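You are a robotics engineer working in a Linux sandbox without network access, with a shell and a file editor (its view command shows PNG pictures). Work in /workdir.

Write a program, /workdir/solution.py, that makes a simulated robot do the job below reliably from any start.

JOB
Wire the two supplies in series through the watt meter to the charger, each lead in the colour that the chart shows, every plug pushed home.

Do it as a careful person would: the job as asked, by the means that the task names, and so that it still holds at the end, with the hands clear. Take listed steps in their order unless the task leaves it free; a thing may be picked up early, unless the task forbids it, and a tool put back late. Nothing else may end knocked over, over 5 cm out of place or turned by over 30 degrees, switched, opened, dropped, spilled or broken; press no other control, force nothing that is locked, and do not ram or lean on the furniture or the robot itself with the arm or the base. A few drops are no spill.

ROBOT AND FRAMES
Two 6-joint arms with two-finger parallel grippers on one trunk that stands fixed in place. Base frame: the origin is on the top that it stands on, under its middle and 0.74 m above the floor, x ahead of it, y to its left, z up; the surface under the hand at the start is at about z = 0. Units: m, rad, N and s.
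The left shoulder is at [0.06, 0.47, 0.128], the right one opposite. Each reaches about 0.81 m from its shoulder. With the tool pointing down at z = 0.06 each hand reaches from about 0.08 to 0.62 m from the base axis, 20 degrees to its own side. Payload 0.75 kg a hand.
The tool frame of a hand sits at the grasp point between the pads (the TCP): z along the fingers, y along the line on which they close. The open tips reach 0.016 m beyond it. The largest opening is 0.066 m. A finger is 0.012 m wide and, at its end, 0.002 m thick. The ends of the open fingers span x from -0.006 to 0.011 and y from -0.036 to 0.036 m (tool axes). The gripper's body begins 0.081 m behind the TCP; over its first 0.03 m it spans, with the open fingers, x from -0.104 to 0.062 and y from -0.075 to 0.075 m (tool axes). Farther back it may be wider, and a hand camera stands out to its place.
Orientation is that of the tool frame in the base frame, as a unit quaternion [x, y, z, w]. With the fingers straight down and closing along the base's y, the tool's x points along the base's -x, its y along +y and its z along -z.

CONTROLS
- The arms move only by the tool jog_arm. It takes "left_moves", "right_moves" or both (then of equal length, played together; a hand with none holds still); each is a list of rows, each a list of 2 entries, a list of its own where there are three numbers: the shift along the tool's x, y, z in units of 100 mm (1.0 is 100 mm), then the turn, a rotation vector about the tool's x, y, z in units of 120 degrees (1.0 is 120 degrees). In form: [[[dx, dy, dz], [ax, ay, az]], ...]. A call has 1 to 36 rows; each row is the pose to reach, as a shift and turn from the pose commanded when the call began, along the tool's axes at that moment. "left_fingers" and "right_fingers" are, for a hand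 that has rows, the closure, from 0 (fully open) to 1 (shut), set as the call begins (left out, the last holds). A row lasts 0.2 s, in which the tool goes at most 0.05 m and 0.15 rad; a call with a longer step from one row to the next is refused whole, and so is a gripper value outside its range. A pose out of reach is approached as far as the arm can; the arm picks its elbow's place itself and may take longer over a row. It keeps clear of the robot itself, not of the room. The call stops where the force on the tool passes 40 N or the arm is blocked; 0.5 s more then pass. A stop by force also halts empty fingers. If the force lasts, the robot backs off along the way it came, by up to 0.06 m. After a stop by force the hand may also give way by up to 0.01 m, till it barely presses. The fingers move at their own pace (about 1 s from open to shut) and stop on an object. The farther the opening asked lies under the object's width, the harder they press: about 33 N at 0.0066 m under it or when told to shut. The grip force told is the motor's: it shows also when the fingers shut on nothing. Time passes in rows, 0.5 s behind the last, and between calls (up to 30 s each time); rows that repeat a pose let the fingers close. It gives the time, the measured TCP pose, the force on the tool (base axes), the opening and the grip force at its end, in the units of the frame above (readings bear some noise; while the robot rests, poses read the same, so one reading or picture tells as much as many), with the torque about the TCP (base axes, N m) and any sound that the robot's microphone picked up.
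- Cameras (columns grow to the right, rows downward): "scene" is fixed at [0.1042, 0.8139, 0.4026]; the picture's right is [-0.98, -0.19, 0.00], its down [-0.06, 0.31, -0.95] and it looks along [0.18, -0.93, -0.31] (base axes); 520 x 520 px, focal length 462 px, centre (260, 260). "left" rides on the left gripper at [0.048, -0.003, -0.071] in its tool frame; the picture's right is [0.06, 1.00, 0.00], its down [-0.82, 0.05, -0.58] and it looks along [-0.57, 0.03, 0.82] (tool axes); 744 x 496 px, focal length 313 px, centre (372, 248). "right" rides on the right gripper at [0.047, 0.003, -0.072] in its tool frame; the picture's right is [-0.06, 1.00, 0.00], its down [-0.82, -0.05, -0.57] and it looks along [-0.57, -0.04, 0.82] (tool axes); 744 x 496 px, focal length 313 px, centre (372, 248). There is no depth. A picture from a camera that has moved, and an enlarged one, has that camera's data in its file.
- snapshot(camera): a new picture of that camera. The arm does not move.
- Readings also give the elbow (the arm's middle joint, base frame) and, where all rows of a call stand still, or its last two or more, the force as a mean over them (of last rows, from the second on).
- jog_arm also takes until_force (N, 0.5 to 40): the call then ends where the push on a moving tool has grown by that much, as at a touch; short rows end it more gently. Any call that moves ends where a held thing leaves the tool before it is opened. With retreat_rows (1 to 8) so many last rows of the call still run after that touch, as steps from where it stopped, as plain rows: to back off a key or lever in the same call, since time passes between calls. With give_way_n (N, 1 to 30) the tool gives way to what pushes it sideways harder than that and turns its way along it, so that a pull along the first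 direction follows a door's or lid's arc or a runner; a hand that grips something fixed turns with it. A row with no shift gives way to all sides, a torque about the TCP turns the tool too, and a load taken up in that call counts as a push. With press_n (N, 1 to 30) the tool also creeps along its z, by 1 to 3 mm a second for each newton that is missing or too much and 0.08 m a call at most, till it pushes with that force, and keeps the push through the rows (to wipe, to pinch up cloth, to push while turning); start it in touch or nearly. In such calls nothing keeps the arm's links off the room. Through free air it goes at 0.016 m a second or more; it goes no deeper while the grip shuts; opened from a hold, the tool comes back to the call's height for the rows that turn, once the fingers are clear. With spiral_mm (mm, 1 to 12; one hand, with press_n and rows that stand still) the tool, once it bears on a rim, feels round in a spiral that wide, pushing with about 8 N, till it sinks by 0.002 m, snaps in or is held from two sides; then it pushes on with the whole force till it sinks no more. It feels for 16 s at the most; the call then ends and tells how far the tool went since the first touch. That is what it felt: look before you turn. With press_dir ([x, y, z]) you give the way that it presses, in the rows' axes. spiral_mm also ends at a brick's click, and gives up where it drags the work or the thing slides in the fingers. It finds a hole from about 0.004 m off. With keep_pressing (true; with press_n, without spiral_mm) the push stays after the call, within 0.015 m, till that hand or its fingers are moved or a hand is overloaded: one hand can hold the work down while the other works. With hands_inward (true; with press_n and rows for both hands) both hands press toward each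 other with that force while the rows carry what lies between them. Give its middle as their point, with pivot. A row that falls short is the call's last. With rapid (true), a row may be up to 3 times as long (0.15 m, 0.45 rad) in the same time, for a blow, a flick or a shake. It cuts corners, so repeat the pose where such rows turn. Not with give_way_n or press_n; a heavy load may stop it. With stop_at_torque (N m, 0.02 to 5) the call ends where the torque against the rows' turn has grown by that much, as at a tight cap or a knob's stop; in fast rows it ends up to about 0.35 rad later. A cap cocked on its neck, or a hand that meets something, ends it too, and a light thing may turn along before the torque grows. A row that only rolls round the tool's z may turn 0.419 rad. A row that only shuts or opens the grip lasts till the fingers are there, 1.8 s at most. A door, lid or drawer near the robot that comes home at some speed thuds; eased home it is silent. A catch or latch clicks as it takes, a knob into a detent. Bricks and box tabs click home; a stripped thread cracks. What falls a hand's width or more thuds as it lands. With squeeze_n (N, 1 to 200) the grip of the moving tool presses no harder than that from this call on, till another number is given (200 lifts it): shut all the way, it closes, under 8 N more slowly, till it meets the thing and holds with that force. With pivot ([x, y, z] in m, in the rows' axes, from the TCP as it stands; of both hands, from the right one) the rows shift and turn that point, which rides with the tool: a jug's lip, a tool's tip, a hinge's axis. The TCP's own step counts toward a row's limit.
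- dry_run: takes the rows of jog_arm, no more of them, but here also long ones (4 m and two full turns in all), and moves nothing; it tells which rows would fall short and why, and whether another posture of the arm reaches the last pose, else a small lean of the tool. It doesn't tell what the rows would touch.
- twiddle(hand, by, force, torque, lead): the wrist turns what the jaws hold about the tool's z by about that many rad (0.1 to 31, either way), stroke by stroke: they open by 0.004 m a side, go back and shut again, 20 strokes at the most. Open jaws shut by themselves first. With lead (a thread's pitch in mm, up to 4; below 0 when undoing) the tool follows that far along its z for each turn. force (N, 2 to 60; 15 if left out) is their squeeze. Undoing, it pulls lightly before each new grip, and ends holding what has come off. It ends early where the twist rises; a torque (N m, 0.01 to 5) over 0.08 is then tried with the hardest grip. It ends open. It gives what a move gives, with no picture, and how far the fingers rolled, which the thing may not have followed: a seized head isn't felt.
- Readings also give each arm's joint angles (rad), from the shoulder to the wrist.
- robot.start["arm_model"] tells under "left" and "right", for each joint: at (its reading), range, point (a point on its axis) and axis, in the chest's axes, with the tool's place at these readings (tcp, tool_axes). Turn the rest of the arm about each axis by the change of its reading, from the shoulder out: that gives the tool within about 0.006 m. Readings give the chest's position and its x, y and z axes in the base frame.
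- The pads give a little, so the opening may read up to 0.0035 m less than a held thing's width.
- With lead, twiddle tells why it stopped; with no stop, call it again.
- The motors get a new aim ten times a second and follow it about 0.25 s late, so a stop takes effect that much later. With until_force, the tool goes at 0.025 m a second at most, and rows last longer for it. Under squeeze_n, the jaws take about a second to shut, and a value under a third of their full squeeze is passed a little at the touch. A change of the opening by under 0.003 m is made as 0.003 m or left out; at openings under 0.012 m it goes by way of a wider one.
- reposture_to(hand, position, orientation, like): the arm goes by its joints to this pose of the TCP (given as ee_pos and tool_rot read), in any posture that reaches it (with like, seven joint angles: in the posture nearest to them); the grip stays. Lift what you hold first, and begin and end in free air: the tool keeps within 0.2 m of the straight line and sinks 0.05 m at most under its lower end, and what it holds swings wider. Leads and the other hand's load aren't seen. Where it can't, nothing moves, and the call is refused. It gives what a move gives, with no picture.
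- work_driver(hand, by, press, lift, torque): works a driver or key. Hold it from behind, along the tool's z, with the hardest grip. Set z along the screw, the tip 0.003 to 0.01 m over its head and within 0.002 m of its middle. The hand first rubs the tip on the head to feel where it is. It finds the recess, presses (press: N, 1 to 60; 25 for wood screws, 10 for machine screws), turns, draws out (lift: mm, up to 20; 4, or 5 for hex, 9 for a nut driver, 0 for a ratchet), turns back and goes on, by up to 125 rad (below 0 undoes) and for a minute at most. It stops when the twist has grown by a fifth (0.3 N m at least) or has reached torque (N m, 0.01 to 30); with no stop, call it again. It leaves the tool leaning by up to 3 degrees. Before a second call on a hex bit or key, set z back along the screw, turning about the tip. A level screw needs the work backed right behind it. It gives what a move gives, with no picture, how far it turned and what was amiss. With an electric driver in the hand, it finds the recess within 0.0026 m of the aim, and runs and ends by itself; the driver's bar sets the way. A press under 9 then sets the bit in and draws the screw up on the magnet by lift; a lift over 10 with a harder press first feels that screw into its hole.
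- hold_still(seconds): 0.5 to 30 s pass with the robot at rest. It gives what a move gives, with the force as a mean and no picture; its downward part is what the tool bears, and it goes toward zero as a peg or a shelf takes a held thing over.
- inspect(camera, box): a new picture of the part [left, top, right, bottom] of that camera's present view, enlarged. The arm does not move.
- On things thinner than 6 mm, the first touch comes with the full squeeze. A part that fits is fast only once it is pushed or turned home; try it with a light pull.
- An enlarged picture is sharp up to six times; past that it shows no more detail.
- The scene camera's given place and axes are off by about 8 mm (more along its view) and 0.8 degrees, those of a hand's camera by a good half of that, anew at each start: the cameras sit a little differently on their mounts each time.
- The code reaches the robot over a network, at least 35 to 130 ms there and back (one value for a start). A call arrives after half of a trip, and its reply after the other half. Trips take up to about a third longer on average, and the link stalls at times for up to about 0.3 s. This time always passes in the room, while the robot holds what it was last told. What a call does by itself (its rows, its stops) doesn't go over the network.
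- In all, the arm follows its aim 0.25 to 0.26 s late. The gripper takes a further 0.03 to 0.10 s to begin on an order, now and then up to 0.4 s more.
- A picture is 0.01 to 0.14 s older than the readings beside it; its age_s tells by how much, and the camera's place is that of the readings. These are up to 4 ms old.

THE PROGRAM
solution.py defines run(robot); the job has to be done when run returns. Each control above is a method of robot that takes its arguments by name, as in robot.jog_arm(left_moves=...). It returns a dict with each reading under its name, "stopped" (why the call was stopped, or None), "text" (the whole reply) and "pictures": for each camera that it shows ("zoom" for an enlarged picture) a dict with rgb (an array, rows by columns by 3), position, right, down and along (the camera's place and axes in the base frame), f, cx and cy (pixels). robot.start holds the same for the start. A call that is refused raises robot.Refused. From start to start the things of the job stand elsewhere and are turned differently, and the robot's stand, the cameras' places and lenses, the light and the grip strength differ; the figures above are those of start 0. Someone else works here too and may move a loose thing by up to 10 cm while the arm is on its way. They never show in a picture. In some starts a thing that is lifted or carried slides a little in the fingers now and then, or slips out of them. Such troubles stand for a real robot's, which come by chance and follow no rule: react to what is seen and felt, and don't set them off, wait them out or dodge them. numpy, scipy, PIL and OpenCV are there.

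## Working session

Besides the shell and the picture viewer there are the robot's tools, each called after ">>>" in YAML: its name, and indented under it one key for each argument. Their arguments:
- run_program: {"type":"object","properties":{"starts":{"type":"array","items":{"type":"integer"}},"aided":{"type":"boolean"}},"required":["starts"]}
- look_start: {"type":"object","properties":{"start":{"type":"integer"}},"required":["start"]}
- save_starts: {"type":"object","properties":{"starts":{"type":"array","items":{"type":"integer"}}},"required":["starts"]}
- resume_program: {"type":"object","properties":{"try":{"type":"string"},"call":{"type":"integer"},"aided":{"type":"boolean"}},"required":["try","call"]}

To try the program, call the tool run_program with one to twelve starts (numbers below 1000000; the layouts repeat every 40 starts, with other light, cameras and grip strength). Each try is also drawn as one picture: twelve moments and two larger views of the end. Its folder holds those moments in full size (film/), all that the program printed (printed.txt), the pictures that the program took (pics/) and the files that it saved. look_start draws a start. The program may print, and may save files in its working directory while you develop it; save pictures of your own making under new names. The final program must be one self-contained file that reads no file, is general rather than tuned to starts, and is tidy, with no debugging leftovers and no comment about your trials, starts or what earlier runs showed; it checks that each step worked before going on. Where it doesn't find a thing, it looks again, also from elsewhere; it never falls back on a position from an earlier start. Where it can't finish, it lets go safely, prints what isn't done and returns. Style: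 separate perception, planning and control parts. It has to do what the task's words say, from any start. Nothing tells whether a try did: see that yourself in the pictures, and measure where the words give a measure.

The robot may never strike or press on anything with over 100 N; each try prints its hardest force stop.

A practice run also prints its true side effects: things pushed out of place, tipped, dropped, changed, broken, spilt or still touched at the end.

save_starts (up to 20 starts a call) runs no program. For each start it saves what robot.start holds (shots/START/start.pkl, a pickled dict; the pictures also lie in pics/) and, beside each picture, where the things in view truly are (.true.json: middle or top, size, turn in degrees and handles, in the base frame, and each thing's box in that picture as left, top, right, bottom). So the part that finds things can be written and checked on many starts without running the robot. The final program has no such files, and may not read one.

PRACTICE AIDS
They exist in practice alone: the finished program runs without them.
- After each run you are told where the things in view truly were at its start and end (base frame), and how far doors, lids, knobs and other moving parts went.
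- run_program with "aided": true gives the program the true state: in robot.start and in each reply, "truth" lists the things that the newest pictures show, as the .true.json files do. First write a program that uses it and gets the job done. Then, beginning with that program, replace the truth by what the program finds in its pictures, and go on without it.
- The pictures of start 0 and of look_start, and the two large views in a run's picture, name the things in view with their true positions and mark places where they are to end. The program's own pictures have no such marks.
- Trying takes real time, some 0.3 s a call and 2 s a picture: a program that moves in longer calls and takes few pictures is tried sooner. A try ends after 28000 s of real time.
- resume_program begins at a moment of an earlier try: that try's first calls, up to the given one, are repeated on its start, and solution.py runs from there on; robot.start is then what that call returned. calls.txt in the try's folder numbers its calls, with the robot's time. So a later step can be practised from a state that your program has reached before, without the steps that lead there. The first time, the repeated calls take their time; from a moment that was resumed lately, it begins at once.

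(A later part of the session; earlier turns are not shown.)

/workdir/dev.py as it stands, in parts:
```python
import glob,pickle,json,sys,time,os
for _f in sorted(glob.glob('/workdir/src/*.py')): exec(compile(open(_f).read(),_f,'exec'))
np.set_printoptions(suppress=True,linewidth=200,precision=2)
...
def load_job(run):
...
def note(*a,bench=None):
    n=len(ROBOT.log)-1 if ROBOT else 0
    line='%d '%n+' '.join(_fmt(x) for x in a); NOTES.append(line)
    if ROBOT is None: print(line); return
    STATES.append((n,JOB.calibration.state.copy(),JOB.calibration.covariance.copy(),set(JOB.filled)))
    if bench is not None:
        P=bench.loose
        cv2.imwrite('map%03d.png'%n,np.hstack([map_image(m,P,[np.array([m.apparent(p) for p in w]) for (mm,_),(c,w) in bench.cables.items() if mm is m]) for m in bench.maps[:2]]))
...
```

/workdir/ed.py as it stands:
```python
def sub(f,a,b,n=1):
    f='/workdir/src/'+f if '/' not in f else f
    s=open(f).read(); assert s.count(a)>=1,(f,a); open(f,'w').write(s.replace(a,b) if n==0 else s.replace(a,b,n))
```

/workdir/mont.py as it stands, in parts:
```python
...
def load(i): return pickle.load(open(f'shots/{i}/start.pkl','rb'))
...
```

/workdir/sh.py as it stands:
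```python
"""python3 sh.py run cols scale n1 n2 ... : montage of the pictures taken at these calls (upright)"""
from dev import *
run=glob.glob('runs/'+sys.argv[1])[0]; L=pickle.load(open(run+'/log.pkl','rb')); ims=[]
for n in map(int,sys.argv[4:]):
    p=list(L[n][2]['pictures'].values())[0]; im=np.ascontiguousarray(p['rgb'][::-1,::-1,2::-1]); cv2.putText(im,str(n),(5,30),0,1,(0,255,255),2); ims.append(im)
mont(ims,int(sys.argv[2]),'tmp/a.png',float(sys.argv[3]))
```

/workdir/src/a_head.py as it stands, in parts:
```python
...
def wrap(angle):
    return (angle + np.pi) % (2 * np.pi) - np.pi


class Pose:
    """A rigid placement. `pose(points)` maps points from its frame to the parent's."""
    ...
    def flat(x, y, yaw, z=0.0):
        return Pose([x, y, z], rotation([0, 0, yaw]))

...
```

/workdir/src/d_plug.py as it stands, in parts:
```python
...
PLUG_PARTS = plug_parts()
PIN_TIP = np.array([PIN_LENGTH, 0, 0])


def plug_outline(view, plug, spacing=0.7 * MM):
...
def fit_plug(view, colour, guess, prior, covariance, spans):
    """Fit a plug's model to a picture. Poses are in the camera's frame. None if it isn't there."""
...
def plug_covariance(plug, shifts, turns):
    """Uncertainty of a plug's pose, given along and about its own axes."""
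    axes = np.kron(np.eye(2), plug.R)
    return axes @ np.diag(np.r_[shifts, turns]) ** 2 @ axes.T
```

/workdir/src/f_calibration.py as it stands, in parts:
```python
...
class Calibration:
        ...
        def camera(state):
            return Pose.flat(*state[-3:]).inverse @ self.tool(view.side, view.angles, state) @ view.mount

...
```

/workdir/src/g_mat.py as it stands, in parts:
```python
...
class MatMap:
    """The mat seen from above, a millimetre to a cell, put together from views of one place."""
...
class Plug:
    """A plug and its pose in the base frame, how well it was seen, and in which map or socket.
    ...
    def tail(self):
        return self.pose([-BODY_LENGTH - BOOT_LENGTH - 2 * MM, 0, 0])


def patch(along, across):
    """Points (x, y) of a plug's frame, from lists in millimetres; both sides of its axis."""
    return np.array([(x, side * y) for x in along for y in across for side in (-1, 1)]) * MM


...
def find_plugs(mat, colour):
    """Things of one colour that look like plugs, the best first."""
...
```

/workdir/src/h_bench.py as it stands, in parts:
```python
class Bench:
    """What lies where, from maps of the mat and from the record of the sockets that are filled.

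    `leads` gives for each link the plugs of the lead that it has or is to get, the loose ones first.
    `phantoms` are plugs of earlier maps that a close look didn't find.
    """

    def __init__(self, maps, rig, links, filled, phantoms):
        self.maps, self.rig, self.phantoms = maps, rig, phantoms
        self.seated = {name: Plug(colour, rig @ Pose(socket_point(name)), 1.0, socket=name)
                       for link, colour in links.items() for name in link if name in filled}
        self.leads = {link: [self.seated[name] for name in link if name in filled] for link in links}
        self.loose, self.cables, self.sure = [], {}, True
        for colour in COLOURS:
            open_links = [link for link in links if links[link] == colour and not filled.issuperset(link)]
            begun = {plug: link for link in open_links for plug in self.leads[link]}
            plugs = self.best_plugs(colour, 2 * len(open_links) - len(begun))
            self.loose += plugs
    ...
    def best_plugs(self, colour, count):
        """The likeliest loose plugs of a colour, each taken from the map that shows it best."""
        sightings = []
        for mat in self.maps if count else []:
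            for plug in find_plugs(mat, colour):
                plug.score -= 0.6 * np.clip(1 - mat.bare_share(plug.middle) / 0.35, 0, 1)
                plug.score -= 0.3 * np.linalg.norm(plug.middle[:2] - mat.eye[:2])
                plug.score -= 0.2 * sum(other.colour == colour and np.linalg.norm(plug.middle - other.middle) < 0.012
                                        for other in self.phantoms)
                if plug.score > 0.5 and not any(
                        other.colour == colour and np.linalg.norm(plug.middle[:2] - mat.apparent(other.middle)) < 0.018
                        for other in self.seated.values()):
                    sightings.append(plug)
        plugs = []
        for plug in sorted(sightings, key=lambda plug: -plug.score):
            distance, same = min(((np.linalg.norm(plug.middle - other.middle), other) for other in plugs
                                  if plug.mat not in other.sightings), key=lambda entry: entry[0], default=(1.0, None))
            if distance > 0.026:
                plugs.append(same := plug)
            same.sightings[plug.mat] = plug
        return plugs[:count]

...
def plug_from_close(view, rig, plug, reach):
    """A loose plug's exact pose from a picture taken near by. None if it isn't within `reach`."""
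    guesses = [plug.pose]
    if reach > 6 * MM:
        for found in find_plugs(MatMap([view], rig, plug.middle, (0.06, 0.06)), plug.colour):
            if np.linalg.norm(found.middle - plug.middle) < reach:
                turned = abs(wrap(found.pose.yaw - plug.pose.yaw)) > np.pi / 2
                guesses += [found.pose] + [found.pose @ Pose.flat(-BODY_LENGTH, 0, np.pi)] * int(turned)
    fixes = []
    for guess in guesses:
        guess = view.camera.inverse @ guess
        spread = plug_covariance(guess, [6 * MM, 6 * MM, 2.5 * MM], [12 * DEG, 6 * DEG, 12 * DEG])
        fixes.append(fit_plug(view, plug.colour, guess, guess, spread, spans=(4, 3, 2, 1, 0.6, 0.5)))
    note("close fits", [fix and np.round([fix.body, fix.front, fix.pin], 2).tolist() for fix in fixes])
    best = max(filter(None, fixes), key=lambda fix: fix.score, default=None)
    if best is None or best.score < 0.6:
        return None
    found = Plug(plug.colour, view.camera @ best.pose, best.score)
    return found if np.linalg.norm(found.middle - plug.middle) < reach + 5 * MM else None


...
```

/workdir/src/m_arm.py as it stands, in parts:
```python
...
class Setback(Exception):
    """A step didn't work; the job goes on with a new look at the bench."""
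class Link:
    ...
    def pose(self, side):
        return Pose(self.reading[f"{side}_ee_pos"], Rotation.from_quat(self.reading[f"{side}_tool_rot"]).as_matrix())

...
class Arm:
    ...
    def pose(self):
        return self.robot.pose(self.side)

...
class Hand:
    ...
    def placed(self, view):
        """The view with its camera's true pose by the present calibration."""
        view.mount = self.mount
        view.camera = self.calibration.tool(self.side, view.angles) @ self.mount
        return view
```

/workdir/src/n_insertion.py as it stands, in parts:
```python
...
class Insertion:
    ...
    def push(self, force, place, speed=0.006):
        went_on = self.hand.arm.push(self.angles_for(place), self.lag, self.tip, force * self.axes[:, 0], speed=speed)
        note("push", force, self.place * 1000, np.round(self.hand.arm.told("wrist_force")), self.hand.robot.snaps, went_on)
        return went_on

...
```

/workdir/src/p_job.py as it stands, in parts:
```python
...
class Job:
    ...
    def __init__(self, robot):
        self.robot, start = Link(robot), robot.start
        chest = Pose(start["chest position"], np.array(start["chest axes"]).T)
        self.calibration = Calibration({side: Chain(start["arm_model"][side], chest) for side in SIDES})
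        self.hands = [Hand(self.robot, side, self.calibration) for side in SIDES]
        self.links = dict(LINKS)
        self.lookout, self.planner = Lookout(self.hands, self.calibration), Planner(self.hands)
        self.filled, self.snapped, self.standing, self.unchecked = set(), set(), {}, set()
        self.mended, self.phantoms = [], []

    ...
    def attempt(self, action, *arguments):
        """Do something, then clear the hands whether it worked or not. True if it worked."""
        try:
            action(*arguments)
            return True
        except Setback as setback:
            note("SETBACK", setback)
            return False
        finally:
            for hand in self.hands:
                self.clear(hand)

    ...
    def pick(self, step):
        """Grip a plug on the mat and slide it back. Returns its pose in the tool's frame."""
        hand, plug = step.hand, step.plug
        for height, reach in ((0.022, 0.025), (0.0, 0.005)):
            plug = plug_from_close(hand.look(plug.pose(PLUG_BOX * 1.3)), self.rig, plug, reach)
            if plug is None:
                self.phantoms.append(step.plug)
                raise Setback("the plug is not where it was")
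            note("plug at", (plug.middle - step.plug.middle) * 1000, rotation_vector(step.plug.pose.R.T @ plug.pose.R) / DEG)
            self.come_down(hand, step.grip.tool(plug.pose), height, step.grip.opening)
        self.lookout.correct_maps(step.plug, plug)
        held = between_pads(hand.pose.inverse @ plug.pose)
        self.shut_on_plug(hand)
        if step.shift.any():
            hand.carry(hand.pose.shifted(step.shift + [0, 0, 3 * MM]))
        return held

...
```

View /workdir/tmp/a.png

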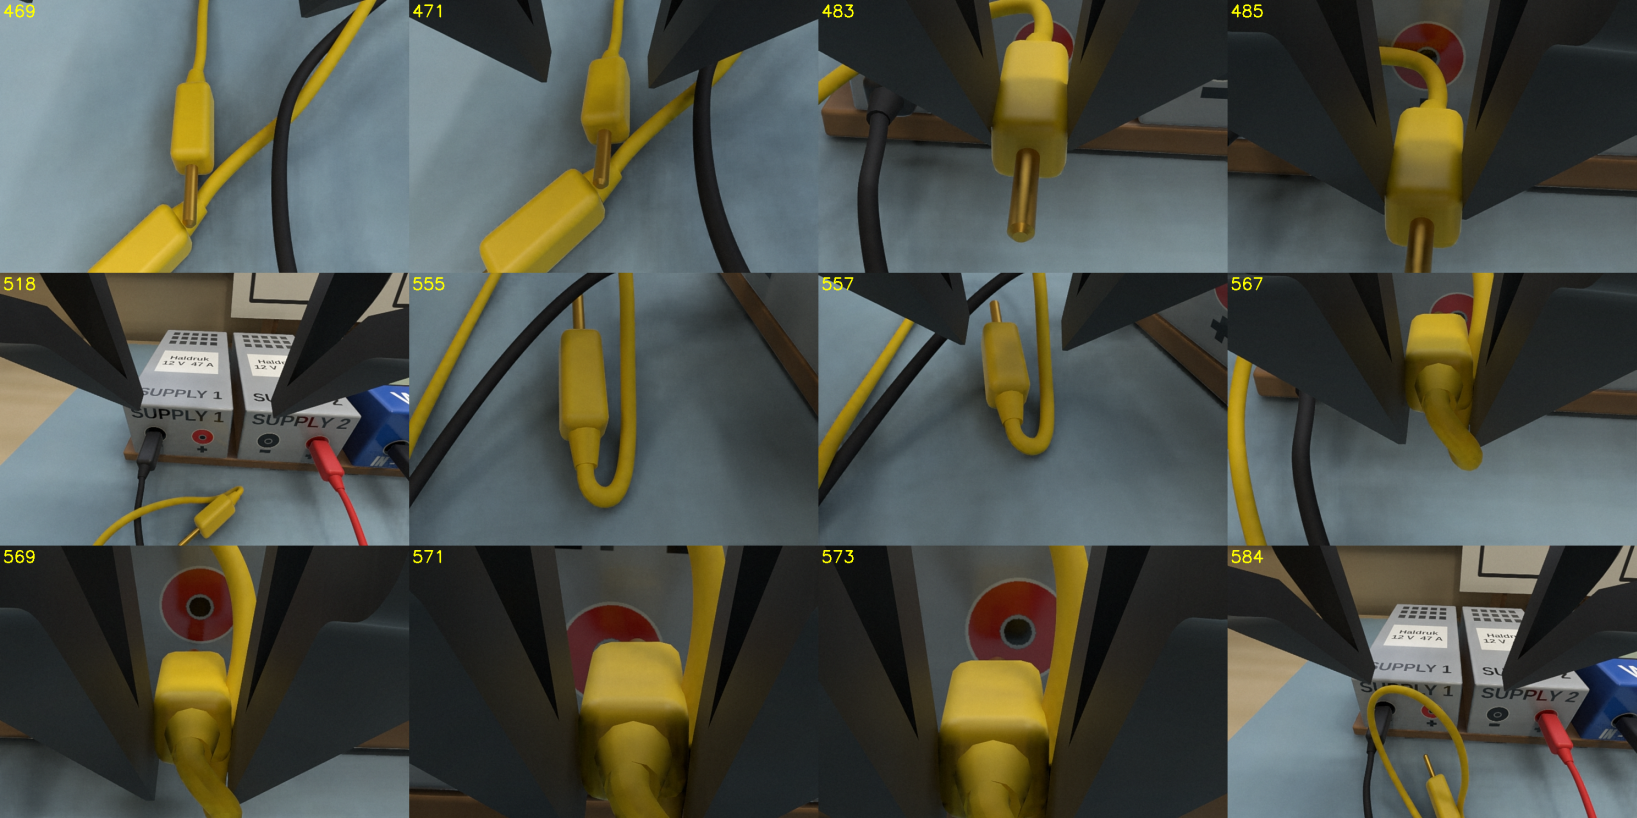

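```bash
cd /workdir && cat > tmp/x.py <<'E'
import glob,re,numpy as np,ast
close=[];hand=[]
for f in sorted(glob.glob('runs/0[23][01]_*/notes.txt')):
    for l in open(f):
        n,k,*r=l.split(None,2)
        if k=='close':
            F=[x for x in ast.literal_eval(r[0][5:].strip()) if x]
            if F:
                b=max(F,key=lambda x:x[0]+.5*x[1]+.5*x[2]); close.append((b[2],f[5:17],n,b))
        if k=='in':
            x=ast.literal_eval(r[0][5:].strip())
            if x: hand.append((x[2],f[5:17],n,x))
print(len(close),len(hand))
print(*sorted(close)[:25],sep='\n'); print(); print(*sorted(hand)[:30],sep='\n')
print(np.percentile([c[0] for c in close],[5,10,25,50]),np.percentile([c[0] for c in hand],[5,10,25,50]))
E
python3 - < tmp/x.py
```

```text
549 532
(0.0, '020_start45/', '633', [0.59, 0.0, 0.0])
(0.0, '020_start53/', '437', [0.16, 0.36, 0.0])
(0.0, '020_start53/', '512', [0.12, 0.0, 0.0])
(0.0, '021_start150', '846', [0.1, 0.05, 0.0])
(0.03, '031_start190', '471', [0.85, 0.96, 0.03])
(0.04, '031_start190', '469', [0.85, 0.92, 0.04])
(0.05, '020_start42/', '645', [0.13, 0.11, 0.05])
(0.09, '020_start45/', '646', [0.64, 0.25, 0.09])
(0.28, '020_start42/', '655', [0.11, 0.0, 0.28])
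(0.32, '021_start150', '646', [0.51, 0.55, 0.32])
(0.33, '021_start150', '689', [0.77, 0.57, 0.33])
(0.45, '021_start150', '648', [0.46, 0.55, 0.45])
(0.46, '021_start136', '495', [0.95, 1.0, 0.46])
(0.49, '020_start45/', '644', [0.51, 0.26, 0.49])
(0.5, '031_start186', '241', [0.78, 1.0, 0.5])
(0.55, '021_start125', '41', [1.0, 1.0, 0.55])
(0.56, '021_start136', '493', [0.91, 0.41, 0.56])
(0.57, '021_start130', '463', [0.97, 1.0, 0.57])
(0.57, '031_start190', '644', [0.79, 0.91, 0.57])
(0.61, '020_start67/', '545', [0.82, 0.94, 0.61])
(0.61, '031_start190', '642', [0.83, 1.0, 0.61])
(0.7, '020_start45/', '116', [0.93, 1.0, 0.7])
(0.78, '021_start138', '516', [0.9, 0.82, 0.78])
(0.8, '021_start125', '43', [0.92, 0.41, 0.8])
(0.82, '021_start134', '79', [0.98, 1.0, 0.82])

(0.0, '020_start53/', '424', [0.55, 0.39, 0.0])
(0.0, '021_start152', '246', [0.89, 0.94, 0.0])
(0.0, '031_start190', '569', [0.64, 1.0, 0.0])
(0.0, '031_start190', '571', [0.62, 1.0, 0.0])
(0.0, '031_start190', '573', [0.6, 1.0, 0.0])
(0.03, '021_start121', '347', [0.86, 0.56, 0.03])
(0.03, '021_start150', '332', [0.77, 0.59, 0.03])
(0.05, '020_start42/', '616', [0.84, 1.0, 0.05])
(0.05, '020_start67/', '400', [0.89, 0.76, 0.05])
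(0.05, '020_start67/', '448', [0.8, 0.67, 0.05])
(0.05, '021_start121', '385', [0.88, 1.0, 0.05])
(0.06, '031_start192', '275', [0.8, 0.61, 0.06])
(0.07, '021_start125', '239', [0.92, 1.0, 0.07])
(0.07, '021_start125', '425', [0.85, 0.78, 0.07])
(0.08, '020_start49/', '188', [0.76, 0.88, 0.08])
(0.08, '021_start138', '104', [0.73, 0.61, 0.08])
(0.08, '021_start144', '434', [0.79, 0.59, 0.08])
(0.08, '021_start150', '540', [0.83, 0.94, 0.08])
(0.08, '031_start165', '275', [0.75, 0.67, 0.08])
(0.09, '021_start130', '353', [0.81, 0.56, 0.09])
(0.09, '021_start130', '52', [0.8, 1.0, 0.09])
(0.09, '031_start190', '567', [0.4, 0.59, 0.09])
(0.1, '020_start42/', '528', [0.83, 0.7, 0.1])
(0.1, '021_start152', '142', [0.82, 1.0, 0.1])
(0.1, '031_start190', '360', [0.8, 0.94, 0.1])
(0.1, '031_start192', '326', [0.77, 0.89, 0.1])
(0.11, '020_start53/', '57', [0.83, 0.65, 0.11])
(0.11, '021_start134', '454', [0.79, 0.61, 0.11])
(0.11, '021_start141', '94', [0.76, 0.76, 0.11])
(0.11, '021_start144', '264', [0.81, 0.59, 0.11])
[0.834 0.95  1.    1.   ] [0.11  0.181 0.43  0.68 ]
```

```bash
cd /workdir && cat > tmp/x.py <<'E'
from ed import sub
sub('h_bench.py','''    guesses = [plug.pose]
    if reach > 6 * MM:
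        for found in find_plugs(MatMap([view], rig, plug.middle, (0.06, 0.06)), plug.colour):
            if np.linalg.norm(found.middle - plug.middle) < reach:
                turned = abs(wrap(found.pose.yaw - plug.pose.yaw)) > np.pi / 2
                guesses += [found.pose] + [found.pose @ Pose.flat(-BODY_LENGTH, 0, np.pi)] * int(turned)
    fixes = []
    for guess in guesses:
        guess = view.camera.inverse @ guess
        spread = plug_covariance(guess, [6 * MM, 6 * MM, 2.5 * MM], [12 * DEG, 6 * DEG, 12 * DEG])
        fixes.append(fit_plug(view, plug.colour, guess, guess, spread, spans=(4, 3, 2, 1, 0.6, 0.5)))
    note("close fits", [fix and np.round([fix.body, fix.front, fix.pin], 2).tolist() for fix in fixes])
    best = max(filter(None, fixes), key=lambda fix: fix.score, default=None)
    if best is None or best.score < 0.6:
''','''    def best_fit(guesses):
        fixes = []
        for guess in guesses:
            spread = plug_covariance(guess, [6 * MM, 6 * MM, 2.5 * MM], [12 * DEG, 6 * DEG, 12 * DEG])
            fixes.append(fit_plug(view, plug.colour, guess, guess, spread, spans=(4, 3, 2, 1, 0.6, 0.5)))
        note("close fits", [fix and np.round([fix.body, fix.front, fix.pin], 2).tolist() for fix in fixes])
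        return max(filter(None, fixes), key=lambda fix: fix.score, default=None)

    near = find_plugs(MatMap([view], rig, plug.middle, (0.06, 0.06)), plug.colour) if reach > 6 * MM else []
    best = best_fit(view.camera.inverse @ other.pose for other in [plug] + near
                    if np.linalg.norm(other.middle - plug.middle) < reach)
    if best and best.pin < 0.6:
        best = best_fit([best.pose, best.pose @ END_FOR_END])
    if best is None or best.score < 0.6:
''')
sub('d_plug.py','''PIN_TIP = np.array([PIN_LENGTH, 0, 0])
''','''PIN_TIP = np.array([PIN_LENGTH, 0, 0])
END_FOR_END = Pose.flat(-BODY_LENGTH, 0, np.pi)  # A plug's body in the same place, the other way round.
''')
sub('h_bench.py','''    `phantoms` are plugs of earlier maps that a close look didn't find.
    """

    def __init__(self, maps, rig, links, filled, phantoms):
        self.maps, self.rig, self.phantoms = maps, rig, phantoms
''','''    `misread` are plugs of earlier maps, each with what a close look found instead, which may be None.
    """

    def __init__(self, maps, rig, links, filled, misread):
        self.maps, self.rig, self.misread = maps, rig, misread
''')
sub('h_bench.py','''                plug.score -= 0.2 * sum(other.colour == colour and np.linalg.norm(plug.middle - other.middle) < 0.012
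                                        for other in self.phantoms)
''','''                for mapped, found in self.misread:
                    if mapped.colour == colour and np.linalg.norm(plug.middle - mapped.middle) < 0.012:
                        if found is None:
                            plug.score -= 0.2
                        elif plug.opposes(found):
                            plug.pose = plug.pose @ END_FOR_END
''')
sub('g_mat.py','''2 * MM, 0, 0])


def patch''','''2 * MM, 0, 0])

    def opposes(self, other):
        return self.pose.R[:, 0] @ other.pose.R[:, 0] < -0.5


def patch''')
sub('p_job.py','''            if plug is None:
                self.phantoms.append(step.plug)
                raise Setback("the plug is not where it was")
''','''            if plug is None or plug.opposes(step.plug):
                self.misread.append((step.plug, plug))
                raise Setback("the plug doesn't lie as it was mapped")
''')
sub('p_job.py','self.phantoms','self.misread',0)
E
python3 - < tmp/x.py; grep -n phantom src/*.py; cat > tmp/x.py <<'E'
from dev import *
job,vs,L=load_job('runs/031_start190')
ST=pickle.load(open('runs/031_start190/states.pkl','rb')); job.calibration.state=[s for s in ST if s[0]<=469][-1][1]
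v=job.hands[0].placed([v for v in vs if v.n==469][0])
y=99*DEG; P=Plug('yellow',Pose.flat(.1545+.015*np.cos(y),.2225+.015*np.sin(y),y,BODY_HALF),1)
f=plug_from_close(v,job.rig,P,0.025); print(f.middle*1000,f.pose.yaw/DEG,f.opposes(P))
E
python3 - < tmp/x.py; python3 -m pyflakes --version; python3 -m pycodestyle --version; python3 --version
```

```text
0 close fits [[0.85, 0.92, 0.04], [0.85, 0.92, 0.04], [0.14, 0.05, 0.0]]
0 close fits [[0.85, 0.92, 0.06], [0.97, 0.87, 0.39]]
[155.93 216.98   9.67] -82.6423891265285 True
Python 3.13.15
python3.13: No module named pyflakes
python3.13: No module named pycodestyle
```

```bash
cd /workdir && cat > build.py <<'E'
"""Concatenate src/*.py into solution.py without the development notes."""
import ast,glob,re,sys,builtins,symtable
text='\n\n\n'.join(open(f).read().strip('\n') for f in sorted(glob.glob('/workdir/src/*.py')))+'\n'
lines=text.split('\n'); drop=set()
for node in ast.walk(ast.parse(text)):
    if isinstance(node,ast.Expr) and isinstance(node.value,ast.Call) and getattr(node.value.func,'id',None)=='note':
        drop|=set(range(node.lineno-1,node.end_lineno))
text='\n'.join(l for i,l in enumerate(lines) if i not in drop)
text=text.replace('except Setback as setback:','except Setback:')
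text=re.sub(r'( +)went_on = (.*)\n\1return went_on\n',r'\1return \2\n',text).replace('went_on = ','')
tree=ast.parse(text)
names={n.id for n in ast.walk(tree) if isinstance(n,ast.Name) and isinstance(n.ctx,ast.Load)}|{n.attr for n in ast.walk(tree) if isinstance(n,ast.Attribute) and isinstance(n.ctx,ast.Load)}
defined=set()
for n in ast.walk(tree):
    if isinstance(n,(ast.FunctionDef,ast.ClassDef)): defined.add(n.name)
    if isinstance(n,ast.Name) and isinstance(n.ctx,ast.Store): defined.add(n.id)
    if isinstance(n,ast.Attribute) and isinstance(n.ctx,ast.Store): defined.add(n.attr)
    if isinstance(n,ast.alias): defined.add((n.asname or n.name).split('.')[0])
print('unused',sorted(d for d in defined-names if not d.startswith('_') and d!='run'))
def walk(t,top):
    for s in t.get_symbols():
        if s.is_global() and s.is_referenced() and s.get_name() not in top and not hasattr(builtins,s.get_name()): print('UNDEFINED',s.get_name(),t.get_name())
    for c in t.get_children(): walk(c,top)
T=symtable.symtable(text,'s','exec'); walk(T,{s.get_name() for s in T.get_symbols() if s.is_assigned() or s.is_imported() or s.is_namespace()})
for f in ast.walk(tree):
    if isinstance(f,ast.FunctionDef):
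        loads={n.id for n in ast.walk(f) if isinstance(n,ast.Name) and isinstance(n.ctx,ast.Load)}
        dead={n.id for n in ast.walk(f) if isinstance(n,ast.Name) and isinstance(n.ctx,ast.Store)}|{a.arg for a in f.args.args}
        dead-=loads|{'_','self'}
        if dead: print('dead in',f.name,dead)
long=[i+1 for i,l in enumerate(text.split('\n')) if len(l)>120]
print(len(text.split('\n')),'lines;',len(long),'over 120')
open('/workdir/built.py','w').write(text)
if len(sys.argv)>1: open('/workdir/solution.py','w').write(text); print('solution.py written')
E
python3 build.py; python3 - <<'E'
import pickle
L=pickle.load(open('/workdir/runs/031_start190/log.pkl','rb'))
print([(n,L[n][0],L[n][1].get('camera')) for n in range(0,40) if L[n][2].get('pictures') and L[n][0] in('inspect','snapshot')])
E
python3 sh.py 031_start190 3 0.7 9 11 13 25 27 29
```

```text
unused ['loose']
2160 lines; 34 over 120
[(3, 'snapshot', 'left'), (5, 'snapshot', 'left'), (7, 'snapshot', 'left'), (9, 'snapshot', 'left'), (11, 'snapshot', 'left'), (13, 'snapshot', 'left'), (15, 'snapshot', 'left'), (19, 'snapshot', 'right'), (21, 'snapshot', 'right'), (23, 'snapshot', 'right'), (25, 'snapshot', 'right'), (27, 'snapshot', 'right'), (29, 'snapshot', 'right'), (31, 'snapshot', 'right'), (35, 'inspect', 'left'), (36, 'inspect', 'left'), (38, 'inspect', 'right'), (39, 'inspect', 'right')]
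```

View /workdir/tmp/a.png

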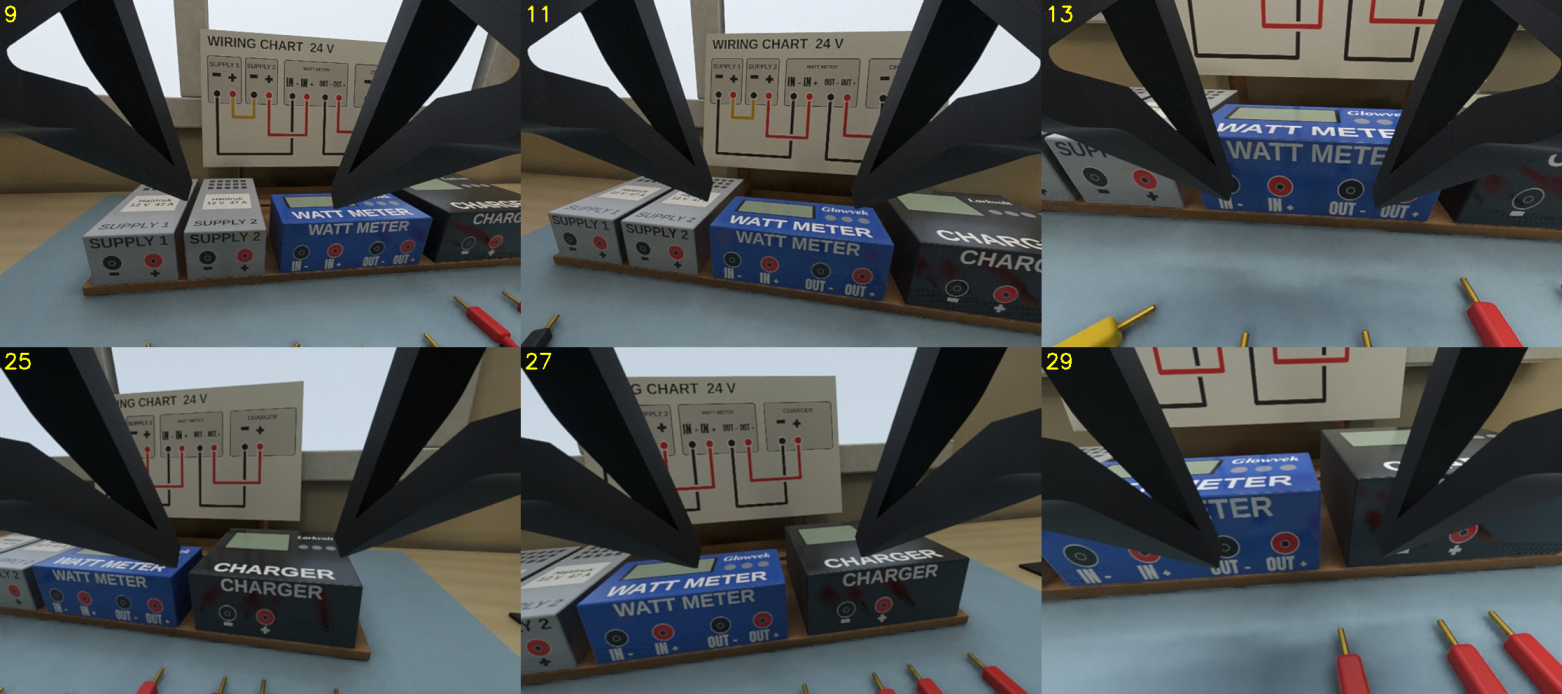

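```bash
cd /workdir && python3 build.py go
```

```text
unused ['loose']
2160 lines; 34 over 120
solution.py written
```

>>> run_program:
  starts: [204,206,207]

```text
start 204: the program ran to its end; ended at 1056 s after 554 calls; force stops 0; side effects: none; picture: runs/032_start204/film.png
truly, at the start (base frame, m): yellow lead middle [0.197, 0.193, 0.003]; yellow banana plug middle [0.298, 0.16, 0.007], turned -125.0 degrees; yellow banana plug middle [0.262, 0.11, 0.007], turned -125.0 degrees; black lead middle [0.202, 0.298, 0.003]; black banana plug middle [0.305, 0.273, 0.007], turned -121.0 degrees; black banana plug middle [0.274, 0.219, 0.007], turned -121.0 degrees; red lead middle [0.187, -0.131, 0.003]; red banana plug middle [0.276, -0.072, 0.007], turned -73.0 degrees; red banana plug middle [0.294, -0.131, 0.007], turned -73.0 degrees; black lead middle [0.2, 0.013, 0.003]; black banana plug middle [0.301, 0.046, 0.007], turned -89.0 degrees; black banana plug middle [0.302, -0.016, 0.007], turned -89.0 degrees; red lead middle [0.165, -0.235, 0.003]; red banana plug middle [0.27, -0.216, 0.007], turned -97.0 degrees; red banana plug middle [0.263, -0.278, 0.007], turned -97.0 degrees; charging rig middle [0.456, 0.034, 0.043], turned -88.0 degrees
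truly, at the end (base frame, m): yellow lead middle [0.253, 0.225, 0.023]; yellow banana plug middle [0.351, 0.254, 0.042], turned -89.0 degrees; yellow banana plug middle [0.353, 0.199, 0.042], turned -88.0 degrees; black lead middle [0.264, 0.192, 0.026]; black banana plug middle [0.351, 0.294, 0.042], turned -88.0 degrees; black banana plug middle [0.357, 0.095, 0.042], turned -89.0 degrees; red lead middle [0.257, 0.104, 0.025]; red banana plug middle [0.354, 0.159, 0.042], turned -88.0 degrees; red banana plug middle [0.358, 0.055, 0.042], turned -89.0 degrees; black lead middle [0.263, -0.062, 0.024]; black banana plug middle [0.359, 0.003, 0.042], turned -88.0 degrees; black banana plug middle [0.362, -0.121, 0.042], turned -89.0 degrees; red lead middle [0.264, -0.102, 0.025]; red banana plug middle [0.36, -0.037, 0.042], turned -88.0 degrees; red banana plug middle [0.364, -0.161, 0.042], turned -88.0 degrees
All five leads are plugged in, and every plug is home.

start 206: the program ran to its end; ended at 1036 s after 560 calls; force stops 0; side effects: none; picture: runs/032_start206/film.png
truly, at the start (base frame, m): yellow lead middle [0.212, 0.172, 0.003]; yellow banana plug middle [0.316, 0.196, 0.007], turned -92.0 degrees; yellow banana plug middle [0.311, 0.138, 0.007], turned -92.0 degrees; black lead middle [0.163, 0.22, 0.005]; black banana plug middle [0.218, 0.31, 0.007], turned -47.0 degrees; black banana plug middle [0.254, 0.273, 0.007], turned -45.0 degrees; red lead middle [0.208, -0.089, 0.003]; red banana plug middle [0.313, -0.069, 0.007], turned -96.0 degrees; red banana plug middle [0.306, -0.13, 0.007], turned -96.0 degrees; black lead middle [0.16, 0.086, 0.003]; black banana plug middle [0.26, 0.087, 0.007], turned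 -107.0 degrees; black banana plug middle [0.256, 0.034, 0.007], turned -105.0 degrees; red lead middle [0.11, -0.228, 0.003]; red banana plug middle [0.207, -0.185, 0.007], turned -83.0 degrees; red banana plug middle [0.215, -0.246, 0.007], turned -83.0 degrees; charging rig middle [0.455, 0.037, 0.043], turned -92.0 degrees
truly, at the end (base frame, m): yellow lead middle [0.264, 0.237, 0.022]; yellow banana plug middle [0.364, 0.262, 0.042], turned -92.0 degrees; yellow banana plug middle [0.362, 0.207, 0.042], turned -92.0 degrees; black lead middle [0.271, 0.205, 0.031]; black banana plug middle [0.365, 0.302, 0.042], turned -91.0 degrees; black banana plug middle [0.358, 0.103, 0.042], turned -96.0 degrees; red lead middle [0.259, 0.12, 0.033]; red banana plug middle [0.361, 0.167, 0.042], turned -92.0 degrees; red banana plug middle [0.358, 0.063, 0.042], turned -92.0 degrees; black lead middle [0.256, -0.048, 0.026]; black banana plug middle [0.357, 0.011, 0.042], turned -92.0 degrees; black banana plug middle [0.353, -0.113, 0.042], turned -92.0 degrees; red lead middle [0.256, -0.088, 0.024]; red banana plug middle [0.356, -0.029, 0.042], turned -91.0 degrees; red banana plug middle [0.352, -0.153, 0.042], turned -92.0 degrees
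All five leads are plugged in, and every plug is home.

start 207: the program ran to its end; ended at 2898 s after 1445 calls; force stops 0; side effects: none; picture: runs/032_start207/film.png
truly, at the start (base frame, m): yellow lead middle [0.116, 0.084, 0.004]; yellow banana plug middle [0.181, 0.166, 0.007], turned -56.0 degrees; yellow banana plug middle [0.219, 0.117, 0.007], turned -56.0 degrees; black lead middle [0.081, 0.23, 0.003]; black banana plug middle [0.175, 0.279, 0.007], turned -79.0 degrees; black banana plug middle [0.187, 0.218, 0.007], turned -79.0 degrees; red lead middle [0.158, -0.139, 0.003]; red banana plug middle [0.229, -0.061, 0.007], turned -57.0 degrees; red banana plug middle [0.262, -0.113, 0.007], turned -57.0 degrees; black lead middle [0.118, 0.02, 0.004]; black banana plug middle [0.216, 0.058, 0.007], turned -88.0 degrees; black banana plug middle [0.224, -0.006, 0.007], turned -87.0 degrees; red lead middle [0.069, -0.221, 0.003]; red banana plug middle [0.172, -0.195, 0.007], turned -93.0 degrees; red banana plug middle [0.169, -0.256, 0.007], turned -93.0 degrees; charging rig middle [0.405, 0.018, 0.043], turned -88.0 degrees
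truly, at the end (base frame, m): yellow lead middle [0.156, 0.059, 0.045]; yellow banana plug middle [0.215, 0.125, 0.042], turned -73.0 degrees; yellow banana plug middle [0.231, 0.072, 0.042], turned 149.0 degrees; black lead middle [0.15, 0.04, 0.03]; black banana plug middle [0.205, 0.164, 0.042], turned -74.0 degrees; black banana plug middle [0.259, -0.028, 0.042], turned -74.0 degrees; red lead middle [0.162, -0.053, 0.032]; red banana plug middle [0.241, 0.033, 0.042], turned -73.0 degrees; red banana plug middle [0.269, -0.066, 0.042], turned -74.0 degrees; black lead middle [0.164, -0.064, 0.023]; black banana plug middle [0.182, 0.065, 0.046], turned -13.0 degrees; black banana plug middle [0.284, -0.116, 0.042], turned -74.0 degrees; red lead middle [0.218, -0.241, 0.024]; red banana plug middle [0.295, -0.155, 0.042], turned -74.0 degrees; red banana plug middle [0.329, -0.274, 0.042], turned -74.0 degrees; charging rig middle [0.371, -0.062, 0.043], turned -74.0 degrees
Not done: the black plug for charger - is not home.
The job could not be finished and checked.
```

View /workdir/runs/032_start207/film.png

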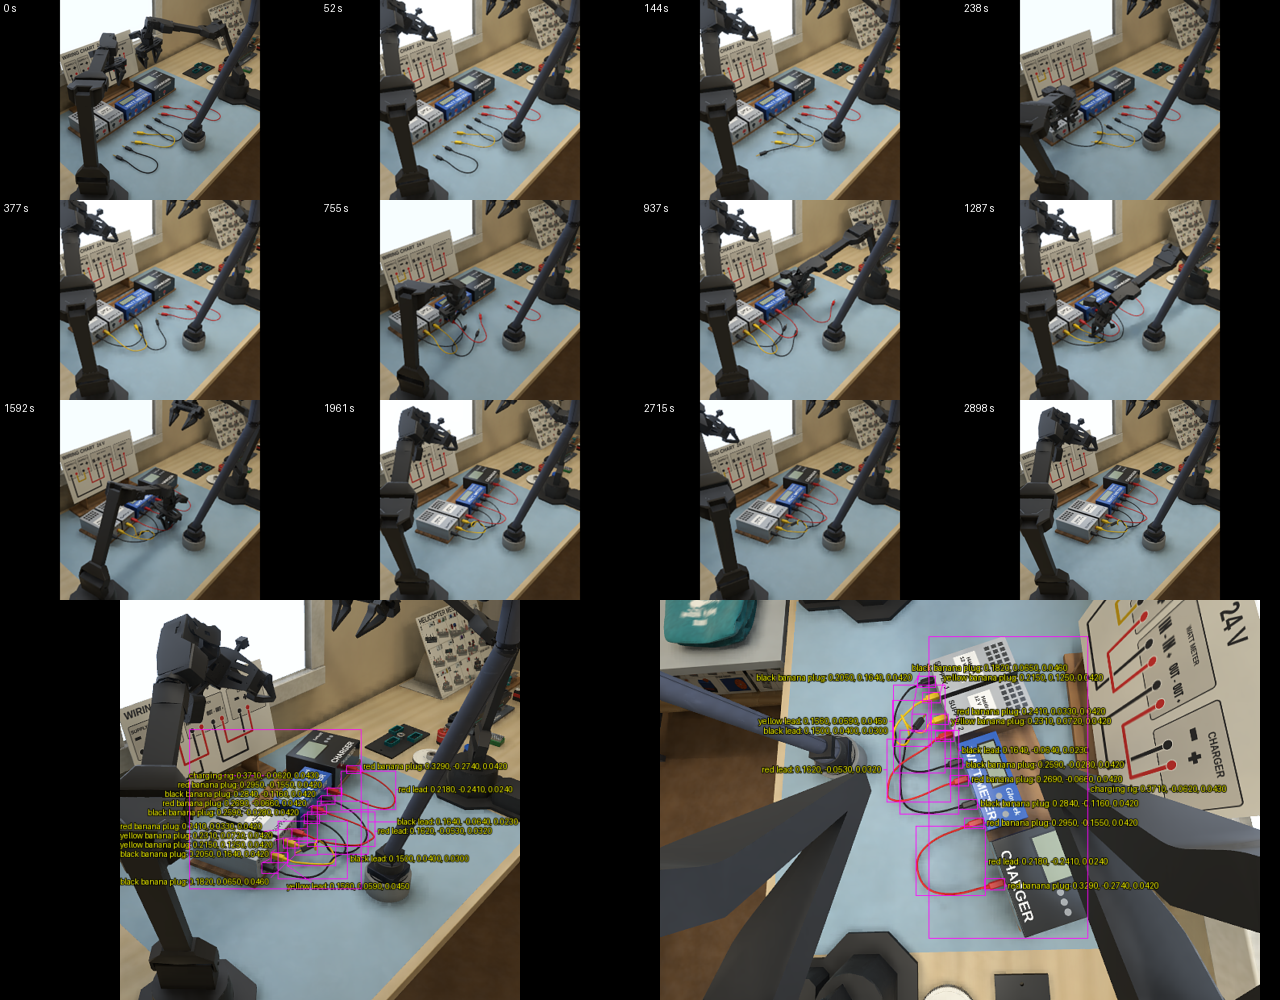

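```bash
cd /workdir && ls runs/032_start207 runs/032_start207/film; ls runs/032_start207/pics | wc -l; ls runs/032_start207/pics | head -20; cat runs/032_start207/printed.txt
```

```text
runs/032_start207:
calls.txt
film
film.png
pics
printed.txt
solution.py

runs/032_start207/film:
00_0s.png
01_52s.png
02_144s.png
03_238s.png
04_377s.png
05_755s.png
06_937s.png
07_1287s.png
08_1592s.png
09_1961s.png
10_2715s.png
11_2898s.png
1086
000_left.json
000_left.png
000_right.json
000_right.png
000_scene.json
000_scene.png
004_left.json
004_left.png
006_left.json
006_left.png
008_left.json
008_left.png
011_left.json
011_left.png
013_left.json
013_left.png
016_left.json
016_left.png
018_left.json
018_left.png
Not done: the black plug for charger - is not home.
The job could not be finished and checked.
```

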